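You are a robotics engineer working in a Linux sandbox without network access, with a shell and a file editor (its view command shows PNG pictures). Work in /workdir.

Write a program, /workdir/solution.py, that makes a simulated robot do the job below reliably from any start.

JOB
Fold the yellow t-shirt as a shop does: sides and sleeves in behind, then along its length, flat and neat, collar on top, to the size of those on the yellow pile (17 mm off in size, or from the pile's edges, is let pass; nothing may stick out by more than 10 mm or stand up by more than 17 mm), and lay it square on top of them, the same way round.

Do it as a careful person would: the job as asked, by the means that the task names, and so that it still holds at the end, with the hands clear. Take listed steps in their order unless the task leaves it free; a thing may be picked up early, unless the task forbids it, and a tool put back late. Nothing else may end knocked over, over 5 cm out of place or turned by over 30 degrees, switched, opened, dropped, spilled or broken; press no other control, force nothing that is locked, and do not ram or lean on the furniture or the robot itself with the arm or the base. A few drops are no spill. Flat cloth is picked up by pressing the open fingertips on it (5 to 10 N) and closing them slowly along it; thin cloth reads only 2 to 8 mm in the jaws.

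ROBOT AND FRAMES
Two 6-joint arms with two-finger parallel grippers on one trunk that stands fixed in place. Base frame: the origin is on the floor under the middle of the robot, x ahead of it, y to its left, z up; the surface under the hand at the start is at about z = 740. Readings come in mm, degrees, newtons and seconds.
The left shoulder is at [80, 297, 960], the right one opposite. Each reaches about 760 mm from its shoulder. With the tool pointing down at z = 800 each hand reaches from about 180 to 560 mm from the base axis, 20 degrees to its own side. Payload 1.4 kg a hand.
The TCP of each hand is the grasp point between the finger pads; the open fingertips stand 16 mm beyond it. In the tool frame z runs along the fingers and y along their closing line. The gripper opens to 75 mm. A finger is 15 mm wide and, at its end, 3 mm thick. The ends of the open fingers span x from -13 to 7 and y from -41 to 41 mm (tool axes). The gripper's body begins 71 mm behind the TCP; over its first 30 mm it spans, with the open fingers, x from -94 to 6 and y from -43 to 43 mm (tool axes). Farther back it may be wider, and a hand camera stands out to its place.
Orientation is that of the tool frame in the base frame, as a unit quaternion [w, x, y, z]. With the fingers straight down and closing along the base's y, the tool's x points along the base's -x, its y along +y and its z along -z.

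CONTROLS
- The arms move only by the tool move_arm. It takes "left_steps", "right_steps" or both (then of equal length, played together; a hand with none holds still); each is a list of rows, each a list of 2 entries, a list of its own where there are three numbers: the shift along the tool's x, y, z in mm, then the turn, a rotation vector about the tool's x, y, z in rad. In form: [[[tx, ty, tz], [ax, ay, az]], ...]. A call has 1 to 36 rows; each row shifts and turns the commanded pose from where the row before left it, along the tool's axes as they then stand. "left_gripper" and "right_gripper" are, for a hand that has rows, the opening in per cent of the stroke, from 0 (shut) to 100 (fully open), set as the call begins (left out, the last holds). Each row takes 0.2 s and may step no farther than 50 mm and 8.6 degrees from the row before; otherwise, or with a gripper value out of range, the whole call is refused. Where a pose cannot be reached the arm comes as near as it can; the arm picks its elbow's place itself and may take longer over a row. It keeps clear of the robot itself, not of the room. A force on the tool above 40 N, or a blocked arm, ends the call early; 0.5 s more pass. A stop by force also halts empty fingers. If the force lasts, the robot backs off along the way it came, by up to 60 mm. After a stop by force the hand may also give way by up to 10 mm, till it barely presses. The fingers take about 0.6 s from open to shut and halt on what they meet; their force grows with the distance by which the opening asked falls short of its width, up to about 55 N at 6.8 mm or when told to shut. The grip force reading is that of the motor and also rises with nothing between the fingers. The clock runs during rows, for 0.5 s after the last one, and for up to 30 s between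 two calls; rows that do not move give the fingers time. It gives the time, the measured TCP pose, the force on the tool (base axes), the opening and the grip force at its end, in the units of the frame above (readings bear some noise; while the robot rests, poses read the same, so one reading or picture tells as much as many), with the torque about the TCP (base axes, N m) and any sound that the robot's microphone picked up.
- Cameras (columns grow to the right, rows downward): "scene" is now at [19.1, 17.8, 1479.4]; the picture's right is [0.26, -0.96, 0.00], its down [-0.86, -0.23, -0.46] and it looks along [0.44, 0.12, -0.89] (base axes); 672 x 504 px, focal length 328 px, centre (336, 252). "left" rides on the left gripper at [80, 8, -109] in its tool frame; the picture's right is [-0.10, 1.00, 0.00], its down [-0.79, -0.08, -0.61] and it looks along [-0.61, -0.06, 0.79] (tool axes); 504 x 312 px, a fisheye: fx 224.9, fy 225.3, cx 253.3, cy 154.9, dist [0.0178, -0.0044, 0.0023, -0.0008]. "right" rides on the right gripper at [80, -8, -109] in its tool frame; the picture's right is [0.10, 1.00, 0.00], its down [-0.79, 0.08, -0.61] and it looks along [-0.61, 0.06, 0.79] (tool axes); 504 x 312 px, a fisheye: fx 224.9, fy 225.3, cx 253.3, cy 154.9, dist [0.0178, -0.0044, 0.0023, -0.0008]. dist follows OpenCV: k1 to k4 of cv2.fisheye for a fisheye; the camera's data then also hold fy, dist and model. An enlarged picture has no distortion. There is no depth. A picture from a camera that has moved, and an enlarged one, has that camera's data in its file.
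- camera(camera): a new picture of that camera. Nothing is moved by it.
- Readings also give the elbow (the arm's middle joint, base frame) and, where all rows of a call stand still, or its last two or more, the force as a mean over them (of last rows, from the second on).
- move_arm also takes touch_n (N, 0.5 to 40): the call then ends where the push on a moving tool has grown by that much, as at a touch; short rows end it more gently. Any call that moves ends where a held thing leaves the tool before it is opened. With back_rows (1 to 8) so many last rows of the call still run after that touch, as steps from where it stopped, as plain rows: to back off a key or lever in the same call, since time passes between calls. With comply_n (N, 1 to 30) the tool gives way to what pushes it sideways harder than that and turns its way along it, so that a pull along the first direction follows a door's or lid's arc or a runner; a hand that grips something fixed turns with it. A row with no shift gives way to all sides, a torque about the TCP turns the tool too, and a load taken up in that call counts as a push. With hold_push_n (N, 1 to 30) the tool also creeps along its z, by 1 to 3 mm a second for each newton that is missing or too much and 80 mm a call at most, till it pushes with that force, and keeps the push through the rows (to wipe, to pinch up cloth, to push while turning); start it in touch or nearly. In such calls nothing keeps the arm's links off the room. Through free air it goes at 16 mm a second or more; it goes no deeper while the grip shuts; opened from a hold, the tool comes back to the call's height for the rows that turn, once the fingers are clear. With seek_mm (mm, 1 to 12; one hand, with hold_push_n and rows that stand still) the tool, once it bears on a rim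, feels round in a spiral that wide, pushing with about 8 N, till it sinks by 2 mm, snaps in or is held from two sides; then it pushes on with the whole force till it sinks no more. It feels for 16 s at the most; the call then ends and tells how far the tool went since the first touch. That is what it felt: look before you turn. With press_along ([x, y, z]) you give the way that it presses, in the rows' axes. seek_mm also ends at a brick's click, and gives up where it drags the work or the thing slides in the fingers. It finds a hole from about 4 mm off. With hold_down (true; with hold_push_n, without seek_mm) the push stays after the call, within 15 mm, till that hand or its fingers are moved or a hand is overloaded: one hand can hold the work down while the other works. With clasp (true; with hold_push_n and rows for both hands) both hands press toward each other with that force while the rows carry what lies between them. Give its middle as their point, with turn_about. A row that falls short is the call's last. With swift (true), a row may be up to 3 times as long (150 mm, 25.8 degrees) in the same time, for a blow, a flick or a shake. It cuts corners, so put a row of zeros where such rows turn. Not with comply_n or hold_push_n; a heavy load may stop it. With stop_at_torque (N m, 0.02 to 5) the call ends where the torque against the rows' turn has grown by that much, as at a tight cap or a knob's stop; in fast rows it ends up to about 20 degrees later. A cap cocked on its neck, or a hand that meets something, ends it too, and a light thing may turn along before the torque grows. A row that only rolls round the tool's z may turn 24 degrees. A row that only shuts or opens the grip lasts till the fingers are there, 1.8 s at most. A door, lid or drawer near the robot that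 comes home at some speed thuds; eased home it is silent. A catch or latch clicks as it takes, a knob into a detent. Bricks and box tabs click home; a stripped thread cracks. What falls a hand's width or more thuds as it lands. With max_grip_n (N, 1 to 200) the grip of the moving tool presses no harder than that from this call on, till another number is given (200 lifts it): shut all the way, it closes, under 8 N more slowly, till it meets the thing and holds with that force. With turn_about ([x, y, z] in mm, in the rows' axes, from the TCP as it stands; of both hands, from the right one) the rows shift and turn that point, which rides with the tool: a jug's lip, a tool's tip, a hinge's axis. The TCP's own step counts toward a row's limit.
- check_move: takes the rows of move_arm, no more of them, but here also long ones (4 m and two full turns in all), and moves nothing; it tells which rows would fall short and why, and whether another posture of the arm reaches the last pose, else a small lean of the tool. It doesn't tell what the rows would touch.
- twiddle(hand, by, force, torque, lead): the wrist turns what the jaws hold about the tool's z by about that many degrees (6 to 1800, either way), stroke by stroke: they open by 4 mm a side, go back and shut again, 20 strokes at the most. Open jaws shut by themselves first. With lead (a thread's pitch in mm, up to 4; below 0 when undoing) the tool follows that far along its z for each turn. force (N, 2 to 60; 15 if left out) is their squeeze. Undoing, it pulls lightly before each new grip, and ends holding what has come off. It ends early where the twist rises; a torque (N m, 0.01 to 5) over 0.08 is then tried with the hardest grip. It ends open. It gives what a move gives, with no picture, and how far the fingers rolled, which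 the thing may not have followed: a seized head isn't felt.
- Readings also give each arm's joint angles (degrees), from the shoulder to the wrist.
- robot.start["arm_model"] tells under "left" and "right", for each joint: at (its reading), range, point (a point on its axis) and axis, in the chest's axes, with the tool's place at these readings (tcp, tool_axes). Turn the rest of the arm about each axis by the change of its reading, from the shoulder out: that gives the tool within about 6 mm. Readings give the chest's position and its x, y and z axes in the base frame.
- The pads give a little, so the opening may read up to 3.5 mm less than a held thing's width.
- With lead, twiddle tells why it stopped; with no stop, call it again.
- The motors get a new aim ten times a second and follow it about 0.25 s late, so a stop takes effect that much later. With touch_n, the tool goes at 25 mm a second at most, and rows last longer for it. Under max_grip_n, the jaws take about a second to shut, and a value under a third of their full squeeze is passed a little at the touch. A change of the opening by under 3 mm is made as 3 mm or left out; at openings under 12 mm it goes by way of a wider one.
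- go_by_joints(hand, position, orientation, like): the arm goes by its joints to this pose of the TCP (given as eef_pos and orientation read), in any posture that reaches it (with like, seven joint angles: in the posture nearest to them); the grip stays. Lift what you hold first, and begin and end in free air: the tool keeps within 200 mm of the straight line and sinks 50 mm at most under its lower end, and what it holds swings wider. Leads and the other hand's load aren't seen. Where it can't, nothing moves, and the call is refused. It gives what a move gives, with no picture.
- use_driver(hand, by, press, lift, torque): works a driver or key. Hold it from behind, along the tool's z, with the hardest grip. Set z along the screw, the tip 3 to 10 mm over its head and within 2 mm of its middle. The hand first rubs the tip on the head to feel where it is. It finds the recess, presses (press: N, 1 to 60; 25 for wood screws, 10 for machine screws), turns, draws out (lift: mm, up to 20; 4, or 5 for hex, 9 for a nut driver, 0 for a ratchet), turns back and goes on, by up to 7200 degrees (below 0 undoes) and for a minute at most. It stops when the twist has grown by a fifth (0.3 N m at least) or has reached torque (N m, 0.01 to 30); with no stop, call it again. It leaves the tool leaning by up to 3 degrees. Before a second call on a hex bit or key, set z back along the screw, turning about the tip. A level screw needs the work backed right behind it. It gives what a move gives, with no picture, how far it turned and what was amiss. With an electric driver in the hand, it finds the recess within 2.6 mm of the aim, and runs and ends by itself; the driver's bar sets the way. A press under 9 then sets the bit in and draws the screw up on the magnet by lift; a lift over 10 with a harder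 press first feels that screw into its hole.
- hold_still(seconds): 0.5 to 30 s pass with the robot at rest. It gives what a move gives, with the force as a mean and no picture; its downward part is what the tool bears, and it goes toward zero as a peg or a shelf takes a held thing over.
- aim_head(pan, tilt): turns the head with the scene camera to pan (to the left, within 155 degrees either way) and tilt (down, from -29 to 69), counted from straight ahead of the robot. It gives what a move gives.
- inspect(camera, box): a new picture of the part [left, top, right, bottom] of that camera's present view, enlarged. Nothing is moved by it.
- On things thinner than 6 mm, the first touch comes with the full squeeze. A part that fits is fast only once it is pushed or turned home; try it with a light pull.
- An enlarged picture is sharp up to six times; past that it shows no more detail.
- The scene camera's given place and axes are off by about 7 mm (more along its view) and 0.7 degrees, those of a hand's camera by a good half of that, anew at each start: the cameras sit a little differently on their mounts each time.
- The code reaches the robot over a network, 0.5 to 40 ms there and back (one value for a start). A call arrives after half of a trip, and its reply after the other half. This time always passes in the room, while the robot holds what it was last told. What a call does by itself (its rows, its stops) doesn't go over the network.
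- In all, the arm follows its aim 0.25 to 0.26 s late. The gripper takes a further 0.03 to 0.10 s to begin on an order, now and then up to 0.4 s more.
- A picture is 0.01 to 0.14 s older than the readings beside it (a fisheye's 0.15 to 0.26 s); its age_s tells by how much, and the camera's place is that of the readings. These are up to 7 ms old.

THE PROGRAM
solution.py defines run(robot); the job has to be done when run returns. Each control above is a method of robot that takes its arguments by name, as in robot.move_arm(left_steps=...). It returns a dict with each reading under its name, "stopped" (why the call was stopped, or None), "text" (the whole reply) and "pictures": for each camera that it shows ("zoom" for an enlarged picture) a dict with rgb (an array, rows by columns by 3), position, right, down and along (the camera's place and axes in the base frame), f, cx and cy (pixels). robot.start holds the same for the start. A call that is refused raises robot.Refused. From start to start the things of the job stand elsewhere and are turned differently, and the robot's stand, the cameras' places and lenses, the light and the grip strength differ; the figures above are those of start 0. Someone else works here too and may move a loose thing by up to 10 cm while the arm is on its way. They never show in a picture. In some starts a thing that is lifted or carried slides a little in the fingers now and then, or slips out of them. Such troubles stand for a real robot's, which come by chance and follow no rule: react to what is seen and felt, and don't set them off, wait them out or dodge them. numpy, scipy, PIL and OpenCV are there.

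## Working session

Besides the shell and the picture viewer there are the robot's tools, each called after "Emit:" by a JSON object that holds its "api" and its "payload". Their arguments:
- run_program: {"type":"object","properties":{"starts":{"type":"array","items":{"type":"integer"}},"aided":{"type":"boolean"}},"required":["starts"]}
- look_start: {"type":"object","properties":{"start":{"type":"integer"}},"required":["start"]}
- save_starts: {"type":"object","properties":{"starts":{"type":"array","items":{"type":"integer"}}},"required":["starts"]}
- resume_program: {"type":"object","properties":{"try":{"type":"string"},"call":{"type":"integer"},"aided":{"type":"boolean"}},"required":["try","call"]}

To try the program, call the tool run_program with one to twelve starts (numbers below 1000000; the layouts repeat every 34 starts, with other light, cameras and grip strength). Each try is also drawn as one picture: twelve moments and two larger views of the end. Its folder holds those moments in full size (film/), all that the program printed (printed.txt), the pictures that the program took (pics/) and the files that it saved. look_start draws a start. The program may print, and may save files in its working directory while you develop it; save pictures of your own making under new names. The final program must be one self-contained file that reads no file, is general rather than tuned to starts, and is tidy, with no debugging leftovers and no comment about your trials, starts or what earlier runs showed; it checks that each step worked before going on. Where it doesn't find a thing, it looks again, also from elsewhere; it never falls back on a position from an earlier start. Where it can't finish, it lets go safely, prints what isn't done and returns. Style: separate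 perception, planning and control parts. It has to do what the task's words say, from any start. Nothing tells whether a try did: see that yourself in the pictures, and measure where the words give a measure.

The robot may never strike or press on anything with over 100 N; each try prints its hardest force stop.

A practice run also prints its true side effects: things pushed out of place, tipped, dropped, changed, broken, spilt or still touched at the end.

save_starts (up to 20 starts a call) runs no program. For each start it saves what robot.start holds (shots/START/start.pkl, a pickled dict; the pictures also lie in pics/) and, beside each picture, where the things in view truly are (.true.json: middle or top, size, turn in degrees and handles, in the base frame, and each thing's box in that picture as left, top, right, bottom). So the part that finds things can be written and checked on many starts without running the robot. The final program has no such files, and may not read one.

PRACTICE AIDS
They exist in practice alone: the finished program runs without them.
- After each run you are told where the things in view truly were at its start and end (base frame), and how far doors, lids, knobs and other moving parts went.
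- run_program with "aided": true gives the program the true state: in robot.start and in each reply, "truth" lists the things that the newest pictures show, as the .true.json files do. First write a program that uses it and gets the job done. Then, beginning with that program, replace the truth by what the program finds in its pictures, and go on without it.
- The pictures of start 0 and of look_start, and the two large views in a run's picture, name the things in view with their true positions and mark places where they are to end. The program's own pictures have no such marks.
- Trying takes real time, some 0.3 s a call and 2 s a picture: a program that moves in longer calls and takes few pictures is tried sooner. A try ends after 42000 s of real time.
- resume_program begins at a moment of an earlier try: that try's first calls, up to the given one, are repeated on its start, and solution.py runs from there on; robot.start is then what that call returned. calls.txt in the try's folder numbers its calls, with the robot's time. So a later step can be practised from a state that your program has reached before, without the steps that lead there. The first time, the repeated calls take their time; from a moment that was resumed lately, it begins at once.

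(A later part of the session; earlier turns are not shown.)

View /tmp/a.png

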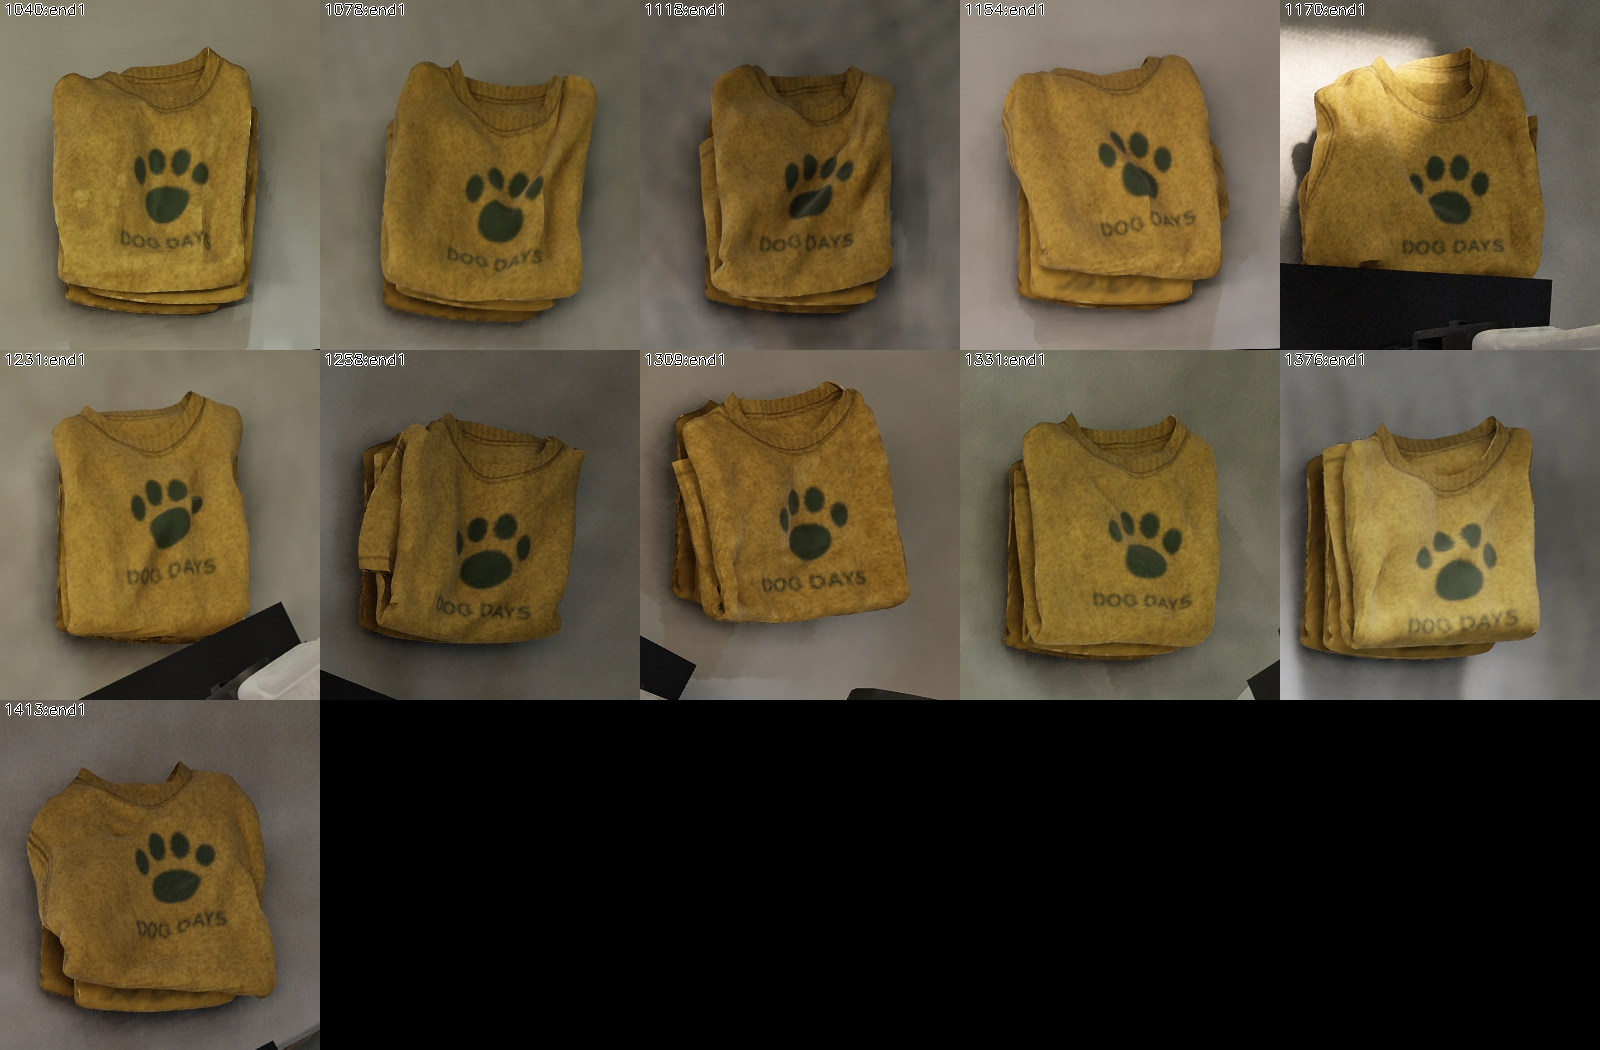

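```bash
cd /workdir; ls; ls dev; wc -l dev/f*.py; ls runs 2>/dev/null | tail -20
```

```text
__pycache__
dev
pics
runs
shots
solution.py
start0
base.py
coll.pkl
ctl.py
ctl0.py
ctl1.py
d0.py
d1.py
d2.py
d3.py
dbg.py
dbg2.py
f1.py
f2.py
f3.py
f3_old.py
f4.py
f5.py
fake.py
fake2.py
fit1.py
fit2.py
fit3.py
fit4.py
fit5.py
fit6.py
fit7.py
fit8.py
fit9.py
head.py
job0.py
job1.py
job10.py
job11.py
job2.py
job3.py
job4.py
job5.py
job6.py
job7.py
job8.py
job9.py
kin.py
kin0.py
kin1.py
kin2.py
kin3.py
lib.py
mk.sh
mkf.sh
off.py
p10.py
p11.py
p12.py
p13.py
p14.py
p15.py
p16.py
p17.py
p18.py
p19.py
p2.py
p20.py
p3.py
p4.py
p5.py
p6.py
p7.py
p8.py
p9.py
p9a.py
per.py
per2.py
per3.py
pk.py
probe1.py
reach.py
sheet.py
stereo.py
t1.py
t10.py
t11.py
t12.py
t13.py
t14.py
t15.py
t16.py
t17.py
t18.py
t19.py
t2.py
t20.py
t21.py
t22.py
t23.py
t24.py
t25.py
t26.py
t27.py
t28.py
t3.py
t30.py
t31.py
t32.py
t33.py
t34.py
t35.py
t36.py
t37.py
t38.py
t39.py
t4.py
t40.py
t41.py
t42.py
t43.py
t44.py
t45.py
t46.py
t47.py
t48.py
t5.py
t6.py
t7.py
t8.py
t9.py
tops.py
u1.py
u2.py
u3.py
u4.py
u5.py
viz.py
zs.py
   651 dev/f1.py
   202 dev/f2.py
   504 dev/f3.py
   160 dev/f3_old.py
   477 dev/f4.py
   180 dev/f5.py
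    54 dev/fake.py
    75 dev/fake2.py
    25 dev/fit1.py
    26 dev/fit2.py
    22 dev/fit3.py
    14 dev/fit4.py
    21 dev/fit5.py
    30 dev/fit6.py
    23 dev/fit7.py
    18 dev/fit8.py
    22 dev/fit9.py
  2504 total
028_start3
028_start30
028_start32
028_start5
028_start7
029_start1
029_start2
029_start4
030_start1040
030_start1078
030_start1118
030_start1154
030_start1170
030_start1200
030_start1231
030_start1258
030_start1309
030_start1331
030_start1376
030_start1413
```

```bash
cd /workdir/dev; cat f3.py
```

```text
# ---------------------------------------------------------------- planning: the cloth

PARK = {"left": Goal(np.array([150.0, 540, 1000]), 70, 10, slack=1),
        "right": Goal(np.array([90.0, -540, 1000]), -82, 10, slack=1)}
THINNEST, THICKEST = 0.8, 13.0      # what the jaws read with cloth between them
GYRATION = 80.0                     # the folded shirt's radius of gyration


def above(xy, height):
    return np.r_[xy, TABLE_Z + height]


@dataclass
class Pinch:
    """How cloth is taken up: the open fingertips press on it at the goal, and close."""
    goal: Goal
    opening: float = 40.0
    scoop: np.ndarray = None        # how the hand shifts while they close, if it is steered then
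    least: float = THINNEST         # a thinner hold lacks a layer
    deeper: tuple = (0, 0, 0)       # how the goal shifts after a miss,
    steeper: float = 0.0            # and how its tilt changes
    thick: bool = False             # the fingers come down on many layers

    def again(self):
        return replace(self, goal=self.goal.but(self.deeper, tilt=self.goal.tilt + self.steeper),
                       opening=self.opening + 8, least=max(0.85 * self.least, THINNEST))


@dataclass
class Hold:
    """A pinch that has taken, and how the hand then stood."""
    pinch: Pinch
    stance: Goal

    @property
    def xy(self):
        return self.stance.tip[:2]

    def finger(self, side):
        """Where the left (side 1) or right (side -1) finger came down."""
        goal = self.pinch.goal
        return goal.tip[:2] + side * self.pinch.opening / 2 * direction(goal.heading + 90)


class Turn:
    """Turns the open shirt on the table, held at the ends of a diagonal, till its collar points to the right."""

    stage = OPEN
    ANGLE, HEIGHT, DIAGONAL, STEPS = -84.0, 6.0, -42.0, 6
    SPOTS = {"left": [(30, 135)], "right": [(362, -165), (325, -205), (280, -185), (230, -135)]}
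    LEANS = {"left": 5, "right": 20}

    def __init__(self, shirt, pile, chains):
        self.start, self.end = shirt.frame, self._place(shirt)
        self.frames = self._frames(pile)
        self.pinches = {hand: Pinch(self._easiest_goal(shirt, hand, chains[hand])) for hand in HANDS}
        self.away = [{hand: UP * 55 for hand in HANDS}]

    @classmethod
    def _place(cls, shirt):
        return Frame.through(OPEN_MIDDLE, (np.clip(shirt.frame.put(OPEN_MIDDLE)[0], 470, 490), 165), cls.ANGLE)

    @classmethod
    def is_needed(cls, shirt):
        off = np.linalg.norm(cls._place(shirt).put(OPEN_MIDDLE) - shirt.frame.put(OPEN_MIDDLE))
        return off > 70 or abs(shirt.frame.angle - cls.ANGLE) > 14

    def _frames(self, pile):
        """The shirt's places on its way: it is shifted mostly along the held diagonal, and keeps off the pile."""
        angles = np.linspace(self.start.angle, self.end.angle, self.STEPS + 1)
        ways = direction((angles[1:] + angles[:-1]) / 2 + self.DIAGONAL).T
        ease = [np.outer(way, way) + 0.12 * np.eye(2) for way in ways]
        rim, edge = cKDTree(along_outline(pile.put(rectangle(-6, 223, 95)), 10)), along_outline(OPEN_OUTLINE, 10)
        frames, middle = [self.start], self.start.put(OPEN_MIDDLE)
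        for i, angle in enumerate(angles[1:-1]):
            middle = middle + ease[i] @ np.linalg.solve(sum(ease[i:]), self.end.put(OPEN_MIDDLE) - middle)
            places = [Frame.through(OPEN_MIDDLE, middle + (0, aside), angle) for aside in range(0, 121, 6)]
            frames.append(next((frame for frame in places if rim.query(frame.put(edge))[0].min() > 30), places[-1]))
            middle = frames[-1].put(OPEN_MIDDLE)
        return frames + [self.end]

    def _way(self, goal):
        """The goals of a hand that starts at this one."""
        spot = self.start.local(goal.tip[:2])
        return [Goal(above(frame.put(spot), self.HEIGHT), goal.heading + frame.angle - self.start.angle, goal.lean,
                     slack=0.6 * (frame is not self.start)) for frame in self.frames]

    def _easiest_goal(self, shirt, hand, chain):
        options = []
        for spot in self.SPOTS[hand]:
            goals = [Goal(above(shirt.at(spot), 2), heading, self.LEANS[hand]) for heading in range(-100, 141, 20)]
            options.append(min(((chain.cost(self._way(goal)[::3]), goal) for goal in goals), key=lambda x: x[0]))
            note(f"  hold {hand} {spot} cost {options[-1][0]:.0f} heading {options[-1][1].heading}")
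            if options[-1][0] < 25:
                break
        return min(options, key=lambda option: option[0])[1]

    def route(self, holds):
        ways = [self._way(replace(holds[hand].pinch.goal, tip=holds[hand].stance.tip)) for hand in HANDS]
        return [dict(zip(HANDS, goals)) for goals in zip(*ways)]


class Flip:
    """Lifts the shirt by the line of its first fold and lays it on its face, so that this side falls on its back."""

    stage, end = FLAPPED, Frame.through(OPEN_MIDDLE, (530, 70), -135)
    SPOTS = {"left": (26, -96), "right": (394, -99)}
    STRETCH, LEAN = 16.0, 12.0
    LAYING = ((362, 380), (362, 352), (300, 320), (215, 240), (45, 42))      # how far short of the end, and how high

    def __init__(self, shirt):
        self.start, self.aim = shirt.frame, self.end.moved((0, -27))      # the hanging cloth lands beyond the aim
        self.pinches = {hand: Pinch(Goal(above(shirt.at(spot), 2), self.start.angle + 180, self.LEAN))
                        for hand, spot in self.SPOTS.items()}
        self.away = [{hand: np.r_[12 * self.end.v, 55] for hand in HANDS}]

    def _line(self, holds, frame, height, slack=1.0):
        """Both hands on the fold's line of a shirt in this frame, holding it taut."""
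        span = np.linalg.norm(holds["left"].xy - holds["right"].xy) + self.STRETCH
        spots = {"left": (26, 92), "right": (26 + span, 96)}
        return {hand: Goal(above(frame.put(spot), height), frame.angle + 180, self.LEAN, slack=slack)
                for hand, spot in spots.items()}

    def rise(self, holds):
        low, top = self.start.moved((0, -152)), self.aim.moved((0, -self.LAYING[0][0]))
        route = [{hand: hold.pinch.goal.but(np.r_[20 * self.start.v, 60], slack=0.5) for hand, hold in holds.items()}]
        for shift, turn, height in (0.15, 0.1, 190), (0.5, 0.5, 310), (1, 1, self.LAYING[0][1]):
            middle = (1 - shift) * low.put(OPEN_MIDDLE) + shift * top.put(OPEN_MIDDLE)
            frame = Frame.through(OPEN_MIDDLE, middle, (1 - turn) * low.angle + turn * top.angle)
            route.append(self._line(holds, frame, height))
        return route

    def descent(self, holds):
        route = [self._line(holds, self.aim.moved((0, -short)), height) for short, height in self.LAYING[1:]]
        return route + [self._line(holds, self.aim, 14, 0.5)]


class SideFold:
    """Folds the second side and its sleeve over the shirt's back, to the width of the pile."""

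    stage = STRIP
    WIDTHS, LENGTH = (184, 188), 400      # at the hem, and this far from it
    RIM = {"left": (16, -164.5), "right": (322, -251)}      # the hem's corner and the sleeve's end
    INSIDE, OPENING = 28.0, 42.0
    DROPS = {"left": 24.0, "right": 50.0}      # the heights at which they are let go
    RELEASE = {"left": 50.0, "right": 68.0}

    def __init__(self, shirt):
        self.start = start = shirt.frame
        self.far_edge = shirt.side_edge(start, 1, (10, self.LENGTH))
        u = np.array([0, self.LENGTH])
        hem, chest = start.at(u, np.polyval(line_fit(*self.far_edge), u) - self.WIDTHS)
        self.line = Frame(hem, start.angle + wrap(bearing(chest - hem) - start.angle))
        self.end = self.line.moved((0, FOLDED_WIDTH / 2))
        tips = {hand: above(shirt.at(spot) + (self.INSIDE - self.OPENING / 2) * start.v, 2)
                for hand, spot in self.RIM.items()}
        self.pinches = {
            "left": Pinch(Goal(tips["left"], start.angle + 180, 8), self.OPENING, deeper=np.r_[4 * start.v, 0]),
            "right": Pinch(Goal(tips["right"], start.angle + 180, 8, -2.5), self.OPENING, least=1.85,
                           deeper=np.r_[10 * start.v, 0])}
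        self.away = [{hand: np.r_[12 * start.v, 50] for hand in HANDS}]

    def _drawn_by(self, now, u):
        """How far closing the fingers has drawn the shirt toward them."""
        along, edge = now.side_edge(self.start, 1, (10, self.LENGTH))
        change = edge - np.interp(along, *self.far_edge)
        sound = np.abs(change) < 40
        note(f"  far edge moved {change[::43]}")
        return np.clip(np.polyval(line_fit(along[sound], change[sound]), u), -28, 5) if sound.sum() > 200 else 0.0

    def _arc(self, hold, drop, now):
        u, v = self.line.local(hold.finger(-1))
        radius, drawn = max(-v, 35), self._drawn_by(now, u)
        for share in 0.14, 0.32, 0.52, 0.72, 0.88, 1:
            angle = share * (np.pi - np.arcsin((drop - 18) / radius))
            height = 8 + 10 * share + (0.8 + 0.2 * share ** 3) * radius * np.sin(angle)
            height = max(height, drop + 5) if 0.5 < share < 1 else height
            across = drawn - radius * np.cos(angle) - 3 * share - (self.OPENING / 2 + drawn) * (1 - share) ** 3
            yield replace(hold.pinch.goal, tip=above(self.line.at(u, across), height), tilt=0, slack=0.4)

    def route(self, holds, now):
        arcs = [self._arc(holds[hand], self.DROPS[hand], now) for hand in HANDS]
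        return [dict(zip(HANDS, goals)) for goals in zip(*arcs)]


class LengthFold:
    """Lifts the collar end by the shoulders, draws the shirt to where there is room, and lays it over on the hem."""

    stage = PACKET
    LENGTH, DROP, RELEASE = 238.0, 55.0, 68.0      # the length along the cloth, which the bend shortens
    INSIDE, OPENING = 42.0, 54.0
    DRAWN_TO, TRAIL = np.array([220.0, -50.0]), 240.0

    def __init__(self, strip):
        self.start, self.fold = strip.frame, strip.length - self.LENGTH
        self.end = self._folded(self.start)
        self.across, self.pinches, self.held = {}, {}, {}
        stances = {"left": (4, 33, 6, TABLE_Z), "right": (3, 25, -3, TABLE_Z + 36)}
        for hand, (height, lean, tilt, floor) in stances.items():
            side = -SIDE[hand]
            self.across[hand] = v = np.median(strip.sides[side][1][-35:-5]) - 17.5 * side
            tip = above(self.start.at(np.interp(v, *strip.collar_end) - self.INSIDE + self.OPENING / 2, v), height)
            self.pinches[hand] = Pinch(Goal(tip, wrap(self.start.angle - 90 * side), lean, tilt, 0.02, floor), self.OPENING,
                                       scoop=np.r_[-14 * self.start.u, -2] * (hand == "left"),
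                                       deeper=np.r_[-5 * self.start.u - 4 * side * self.start.v, 0])

    def _folded(self, hem):
        return Frame(hem.at(self.fold, 0), wrap(hem.angle + 180))

    @property
    def away(self):
        return [{hand: np.r_[10 * self.end.u + 12 * SIDE[hand] * self.end.v, 45] for hand in HANDS}]

    def _pair(self, frame, u, height, rise, spread=4.0, tilt=0.0):
        """Both hands on the collar end, which is at u in the frame and points up at the angle `rise`."""
        goals, middle = {}, np.mean(list(self.held.values()))
        for hand, pinch in self.pinches.items():
            ahead, up = (self.held[hand] - middle) * direction(rise)
            tip = above(frame.at(u + ahead, self.across[hand] - SIDE[hand] * spread), height + up)
            goals[hand] = replace(pinch.goal, tip=tip, heading=pinch.goal.heading + wrap(frame.angle - self.start.angle),
                                  tilt=tilt * SIDE[hand], slack=0.3)
        return goals

    def draw(self, holds):
        """The route to where there is room, and the frame in which the hem's half is then expected."""
        self.held = {hand: self.start.local(hold.finger(SIDE[hand]))[0] + 15 * (hand == "left")
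                     for hand, hold in holds.items()}
        held = np.mean(list(self.held.values()))
        route = [self._pair(self.start, held + 20, 30, 10, 1, 3), self._pair(self.start, held + 34, 150, 40, tilt=3)]
        lifted = self.start.at(held + 34, 0)
        way = self.DRAWN_TO - lifted
        off = np.radians(wrap(self.start.angle - bearing(way)))
        for share in 0.33, 0.67, 1:
            swing = 2 * np.arctan(np.tan(off / 2) * np.exp(-share * np.linalg.norm(way) / self.TRAIL)) - off
            frame = Frame(lifted + share * way, self.start.angle + np.degrees(swing))
            route.append(self._pair(frame, 0, 150 + 35 * share, 50, tilt=3))
        return route, frame.moved((95 - held, 0))

    def lay(self, hem):
        """The route that lays the collar end over on the hem's half, which lies in this frame."""
        self.end = self._folded(hem)
        radius = np.mean(list(self.held.values())) - self.fold
        last = np.sqrt(radius ** 2 - (self.DROP - 25) ** 2)
        steps = ((hem.local(self.DRAWN_TO)[0] - self.fold - 12, 184, 60), (40, 178, 85), (-40, 165, 110),
                 (-0.62 * radius, 125, 135), (-0.9 * last, 80, 160), (-last, self.DROP, 180))
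        return [self._pair(hem, self.fold + u, height, rise) for u, height, rise in steps]


class EdgePull:
    """Pulls the folded shirt with the right hand, which holds all layers of its left (1) or right (-1) side."""

    stage = PACKET
    OUTSIDE, RELEASE = 11.0, 30.0
    ON_TABLE, ON_PILE = (TABLE_Z, 54, 14, 14), (PILE_TOP_Z + 4, 54, 4, 22)      # ground, opening, tilt, scoop

    def __init__(self, packet, start, end, side, at, on_pile):
        """One finger comes down on the cloth; the other, beside it and lower, slides under it as the jaws close."""
        self.start, self.end, self.side = start, end, side
        self.ground, opening, tilt, scoop = self.ON_PILE if on_pile else self.ON_TABLE
        inside, rise = opening / 2 * direction(tilt)[0] - self.OUTSIDE, (opening / 2 + 3) * direction(tilt)[1]
        tip = np.r_[start.at(at, packet.side_at(side, at) - side * inside), self.ground + rise]
        self.pinches = {"right": Pinch(Goal(tip, start.angle, 10, -side * tilt, floor=self.ground + 36), opening,
                                       scoop=np.r_[-side * scoop * start.v, 0.7 * (2 - rise)], least=4.4,
                                       deeper=np.r_[5 * side * start.v, 0], steeper=-3 * side, thick=True)}
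        self.away = [{"right": np.r_[side * out * end.v, up]} for out, up in ((10, 25), (48, 80))]

    def _holding(self, hold, xy, z, angle, tilt):
        """The hand's goal while the held edge runs at this angle."""
        heading = hold.stance.heading + angle - self.start.angle
        return {"right": Goal(np.r_[xy, z], heading, hold.stance.lean, -self.side * tilt, floor=self.ground + 16, firm=1)}


def arc_frame(start, end, share):
    """The frame that far along the one steady curve which leads from start to end."""
    turn, chord = wrap(end.angle - start.angle), end.origin - start.origin
    length = share * np.linalg.norm(chord) * np.sinc(share * turn / 360) / np.sinc(turn / 360)
    return Frame(start.origin + length * direction(bearing(chord) + turn * (share - 1) / 2), start.angle + share * turn)


class Slide(EdgePull):
    """Pulls the folded shirt along one steady curve, low over the table or the pile."""

    def __init__(self, packet, start, end, side, at, on_pile):
        super().__init__(packet, start, end, side, at, on_pile)
        self.lift, self.tilt, self.step = (10, 10, 10) if on_pile else (21, 18, 24)

    def route(self, hold):
        grip, z = self.start.local(hold.xy), hold.stance.tip[2] + self.lift
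        count = int(np.linalg.norm(self.end.put(grip) - hold.xy) / self.step) + 1
        frames = [arc_frame(self.start, self.end, share) for share in np.linspace(0, 1, count + 1)]
        heights = [z] * count + [min(z, hold.stance.tip[2] + 13)]
        return [self._holding(hold, frame.put(grip), height, frame.angle, self.tilt) for frame, height in zip(frames, heights)]


@dataclass
class Corner:
    """A corner on the folded shirt's right side to tow it by; all in the shirt's frame."""
    grip: tuple         # where it is held
    sag: tuple          # the hanging cloth comes to lie as if it were held this far from there
    tail: tuple         # the corner across from it
    aside: tuple        # how far from its place the shirt is towed, to be pulled smooth by the other corner
    parallax: tuple     # how far the print of the held shirt seems to lie off
    sense: int          # -1 mirrors the ways
    cost: float

    def near_tail(self, u, v):
        return (np.abs(u - self.tail[0]) < 75) & (v > 10)


FOLD_CORNER = Corner((50, -70), (-17, 9), (200, 68), (0, 0), (5, 1.5), 1, 0)
COLLAR_CORNER = Corner((158, -68), (12, -14), (25, 68), (12, 12), (-3, -12), -1, 8)


class Steering:
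    """Finds the hand's path onto the pile along which the tail, following like a trailer, comes to its place too."""

    HEIGHTS = (14, 26, 40, 58, 280, 330, 410), (58, 76, 96, 100, 100, 76, 24)      # by the distance left
    SHARES = np.linspace(0, 1, 25)
    BOWS = np.array([(a, b) for a in np.arange(-150, 151, 15.0) for b in np.arange(-180, 91, 10.0)])

    def __init__(self, end, corner, grip, base):
        grip = np.add(grip, corner.sag)
        self.goal, self.tail_goal, self.sense, self.base = end.put(grip), end.put(corner.tail), corner.sense, base
        self.length, self.diagonal = np.linalg.norm(corner.tail - grip), bearing(corner.tail - grip)
        self.back = direction(end.angle + self.diagonal)

    def left(self, hand):
        return np.linalg.norm(hand - self.goal, axis=-1)

    def trail(self, paths, tail, drift=1):
        """Where the tail is at each point of the hand's paths. The lifted corner makes it drift to one side."""
        tails, left = [np.broadcast_to(tail, paths[:, 0].shape)], self.left(paths[:, 1:])
        rise = np.interp(left, *self.HEIGHTS) - np.interp(left, (15, 190), (52, -18))
        reaches = np.sqrt(self.length ** 2 - rise ** 2)
        steps = np.linalg.norm(np.diff(paths, axis=1), axis=2)
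        turns = drift * self.sense * np.interp(left, (170, 210), (-2.5, -12)) * steps / reaches
        for hand, reach, turn in zip(paths.swapaxes(0, 1)[1:], reaches.T, turns.T):
            way = tails[-1] - hand
            tails.append(hand + (np.minimum(reach, np.linalg.norm(way, axis=1)) * direction(bearing(way) + turn)).T)
        return np.stack(tails, 1)

    def steer(self, hand, tail):
        """The best of many bowed paths, and its cost. A pull too far off the diagonal would crease the shirt."""
        s, chord = self.SHARES[:, None], self.goal - hand
        bows = self.BOWS * min(np.linalg.norm(chord) / 250, 1) ** 0.5
        offsets = 3 * s * (1 - s) * (bows[:, None, :1] * (1 - s) + bows[:, None, 1:] * s)
        paths = hand + s * chord + offsets * direction(bearing(chord) - 90 * self.sense)
        tails, steps = self.trail(paths, tail), np.diff(paths, axis=1)
        slip = self.sense * wrap(bearing(steps) - bearing(paths - tails)[:, :-1])
        allowed = np.interp(self.left(paths[:, 1:]), (10, 50), (5, 30))
        strain = ((slip + 8) / 22) ** 2 + ((slip - np.clip(slip, -60, allowed)) / 6) ** 2
        overreach = np.maximum(np.linalg.norm(paths - self.base, axis=2).max(1) - 575, 0)
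        miss = (tails[:, -1] - self.tail_goal) @ (self.back[::-1] * (-1, 1))
        costs = (miss / 3.5) ** 2 + (strain * np.linalg.norm(steps, axis=2)).sum(1) / 150 + (overreach / 8) ** 2
        probe(self, miss=miss[costs.argmin()], slip=slip[costs.argmin(), ::4], bows=bows[costs.argmin()], over=overreach[costs.argmin()])
        return paths[costs.argmin()], float(costs.min())


class Tow(EdgePull):
    """Draws the folded shirt onto the pile by a corner, lifted high enough not to push the pile along."""

    LOOKS, LAST = (210, 165, 125, 90), (58, 40, 26, 14)      # distances left: for looks at the tail, and at the end

    def __init__(self, packet, start, place, corner, base, on_pile):
        super().__init__(packet, start, place.moved(corner.aside), -1, corner.grip[0], on_pile)
        self.corner, self.base = corner, base
        self.hold, self.steering, self.angle = None, None, start.angle

    def _goal(self, xy, height):
        return self._holding(self.hold, xy, TABLE_Z + height, self.angle, np.interp(height, (24, 58), (18, 24)))

    def begin(self, hold):
        """The route that lifts the corner, and the distances left at which the legs of the tow end."""
        self.hold, grip = hold, self.start.local(hold.xy)
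        self.steering = Steering(self.end, self.corner, grip, self.base)
        hand = self.start.put(grip + self.corner.sag)
        left = self.steering.left(hand)
        heights = hold.stance.tip[2] - TABLE_Z + 15, np.interp(left, *Steering.HEIGHTS)
        note(f"  tow grip {grip} left {left:.0f} turn {self.end.angle - self.start.angle:.0f} clamp {hold.stance.heading - self.start.angle:.0f} {hold.stance.lean:.0f}")
        onward = hand + 8 * direction(self.start.angle + self.steering.diagonal + 180)
        return ([self._goal(hand, heights[0]), self._goal(onward, max(heights))],
                [look for look in self.LOOKS if look < left - 30] + [self.LAST[-1]])

    def leg(self, hand, shirt, until):
        """The route till this distance is left, and the frame in which the tail is then expected."""
        steering, tail = self.steering, shirt.put(self.corner.tail)
        path, cost = steering.steer(hand, tail)
        note(f"  leg to {until} hand {self.end.local(hand) - self.end.local(steering.goal)} tail {self.end.local(tail) - self.corner.tail} dist {np.linalg.norm(tail - hand):.0f} cost {cost:.1f} {steering.probe}")
        left = np.minimum.accumulate(steering.left(path))
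        tails = steering.trail(path[None], tail)[0]
        swing = np.unwrap(bearing(steering.trail(path[None], tail, drift=0)[0] - path), period=360)
        swing -= swing[0]
        angles = self.angle + swing + steering.SHARES * wrap(self.end.angle - self.angle - swing[-1])
        first = max(until, self.LAST[0])
        marks = np.r_[np.linspace(left[0], first, int(max(left[0] - first, 0) / 24) + 2)[1:], self.LAST[1:]]
        route = []
        for mark in marks[(marks >= until) & (marks < max(left[0], until + 1))]:
            *points, self.angle = (np.interp(-mark, -left, values) for values in (*path.T, *tails.T, angles))
            hand, tail = np.reshape(points, (2, 2))
            route.append(self._goal(hand, np.interp(mark, *Steering.HEIGHTS)))
        angle = self.angle + wrap(bearing(tail - hand) - steering.diagonal - self.angle)
        return route, Frame.through(self.corner.tail, tail, angle)

    def lying(self, hand):
        """The shirt's frame if it was let go with the hand here."""
        return Frame.through(self.corner.grip, hand, self.angle)

    def finish(self, hand, printed):
        """The last pull along the diagonal, by what the print (if it was seen) shows to be missing."""
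        way = -direction(self.steering.diagonal)
        off = offset(printed, self.end)[0] - self.corner.parallax if printed else -self.LAST[-1] * way
        length = np.clip(-(off * way) @ (2, 1) / (way ** 2 @ (2, 1)), 0, 35)
        note(f"  finish off {off} pull {length:.0f}")
        return [self._goal(hand + length * rotated(way, self.end.angle), Steering.HEIGHTS[1][0])]


def gap_between(a, b):
    """The room between two folded shirts, below zero where they overlap."""
    rim = a.put(along_outline(PACKET.outline, 10))
    beyond = np.abs(b.local(rim) - FOLDED_MIDDLE) - (FOLDED_LENGTH / 2, FOLDED_WIDTH / 2)
    return np.where(beyond.max(1) < 0, beyond.max(1), np.linalg.norm(np.maximum(beyond, 0), axis=1)).min()


def pull_point(start, end, v=-55.0):
    """Where along the line v the folded shirt has to be pulled to follow the steady curve from start to end."""
    turn, chord = wrap(end.angle - start.angle), end.put(FOLDED_MIDDLE) - start.put(FOLDED_MIDDLE)
    ahead, aside = direction(bearing(chord) - start.angle - turn / 2)
    lever = GYRATION ** 2 * np.radians(turn) / (np.linalg.norm(chord) + 1e-6)
    return FOLDED_MIDDLE[0] + lever * aside + (v + lever * ahead) * ahead / min(aside, -0.05)


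def tow_starts(start, place, corner, goal):
    """Frames close beside the pile that the folded shirt can be slid to; `goal` is where the corner has to go."""
    for turn in range(-10, 71, 10):
        for way in range(-60, 11, 7):
            for distance in range(200, 400, 10):
                frame = Frame.through(corner.grip, goal + distance * direction(place.angle + 90 + corner.sense * way),
                                      place.angle + corner.sense * turn)
                passing = (gap_between(arc_frame(start, frame, share), place) > 14 for share in (0.7, 0.8, 0.9))
                if gap_between(frame, place) > 22 and all(passing):
                    yield frame
                    break


def plan_approach(packet, place, base, eagerness):
    """The tow to this place on the pile, or the slide that has to come before it. Eagerness counts for the tow."""
    options, start = [], packet.frame
    for corner in FOLD_CORNER, COLLAR_CORNER:
        steering = Steering(place.moved(corner.aside), corner, corner.grip, base)

        def tow_cost(frame):
            return corner.cost + steering.steer(frame.put(corner.grip), frame.put(corner.tail))[1]

        options.append((tow_cost(start) - eagerness, Tow(packet, start, place, corner, base, False)))
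        note(f"  direct {corner.sense} {options[-1][0]:.1f}")
        for frame in tow_starts(start, place, corner, steering.goal):
            wanted = pull_point(start, frame)
            at = np.clip(wanted, 45, 160)
            overreach = max(np.linalg.norm(frame.at(at, -55) - base) - 575, 0)
            near_robot = max(230 - frame.put(PACKET.outline)[:, 0].min(), 0)
            cost = tow_cost(frame) + (overreach / 12) ** 2 + near_robot / 10 + min(abs(wanted - at) / 15, 4)
            options.append((cost, Slide(packet, start, frame, -1, at, False)))
            probe(options[-1][1], corner=corner.sense, at=at, cost=cost, **steering.probe)
    return min(options, key=lambda option: option[0])[1]


def misfit(shift, turn):
    """How far the folded shirt's ends and sides lie from the pile's, if it is off by this shift and turn."""
    return np.abs(shift) + 0.45 * np.multiply.outer(np.abs(np.radians(turn)), (FOLDED_WIDTH, FOLDED_LENGTH))


def offset(frame, place):
    """The shift of the folded shirt's middle from its place, and its turn."""
    return place.local(frame.put(FOLDED_MIDDLE)) - FOLDED_MIDDLE, wrap(frame.angle - place.angle)


def plan_nudge(packet, start, place, give=5.0):
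    """The short slide on the pile that best squares the shirt up. The held edge gives before the rest follows."""
    (shift, turn), lengths, options = offset(start, place), np.arange(0, 61.0), []
    for side in 1, -1:
        for at in range(50, 171, 5):
            lever = np.array([at - FOLDED_MIDDLE[0], 60 * side])
            for slant in np.linspace(0, 1, 6):
                way = direction(90 * side + slant * wrap(bearing(lever) - 90 * side))
                spin = np.degrees(lever[0] * way[1] - lever[1] * way[0]) / GYRATION ** 2
                costs = np.linalg.norm(misfit(shift + lengths[:, None] * way, turn + spin * lengths), 4, axis=1)
                best = (costs + 0.03 * lengths).argmin()
                end = start.moved((lengths[best] + give) * way, lengths[best] * spin, FOLDED_MIDDLE)
                options.append((costs[best] + 0.03 * lengths[best], end, side, at))
    return Slide(packet, start, *min(options, key=lambda option: option[0])[1:], True)


def place_on(pile, packet):
    """The frame in which the folded shirt lies square on the pile."""
    return Frame.through((packet.length / 2, 0), pile.put(PILE_MIDDLE), pile.angle)


def plan_overlook(pile, chain):
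    """The goal from which the right hand's camera sees all of the pile between the open fingers."""
    goal = Goal(np.r_[pile.at(65, -18), PILE_TOP_Z + 185], pile.angle, -10, slack=0.3)
    lean = chain.goal(chain.solve(goal)[0], goal).lean
    return goal.but(np.r_[-np.clip(3 * (lean - goal.lean), 0, 70) * pile.u, 0])
```

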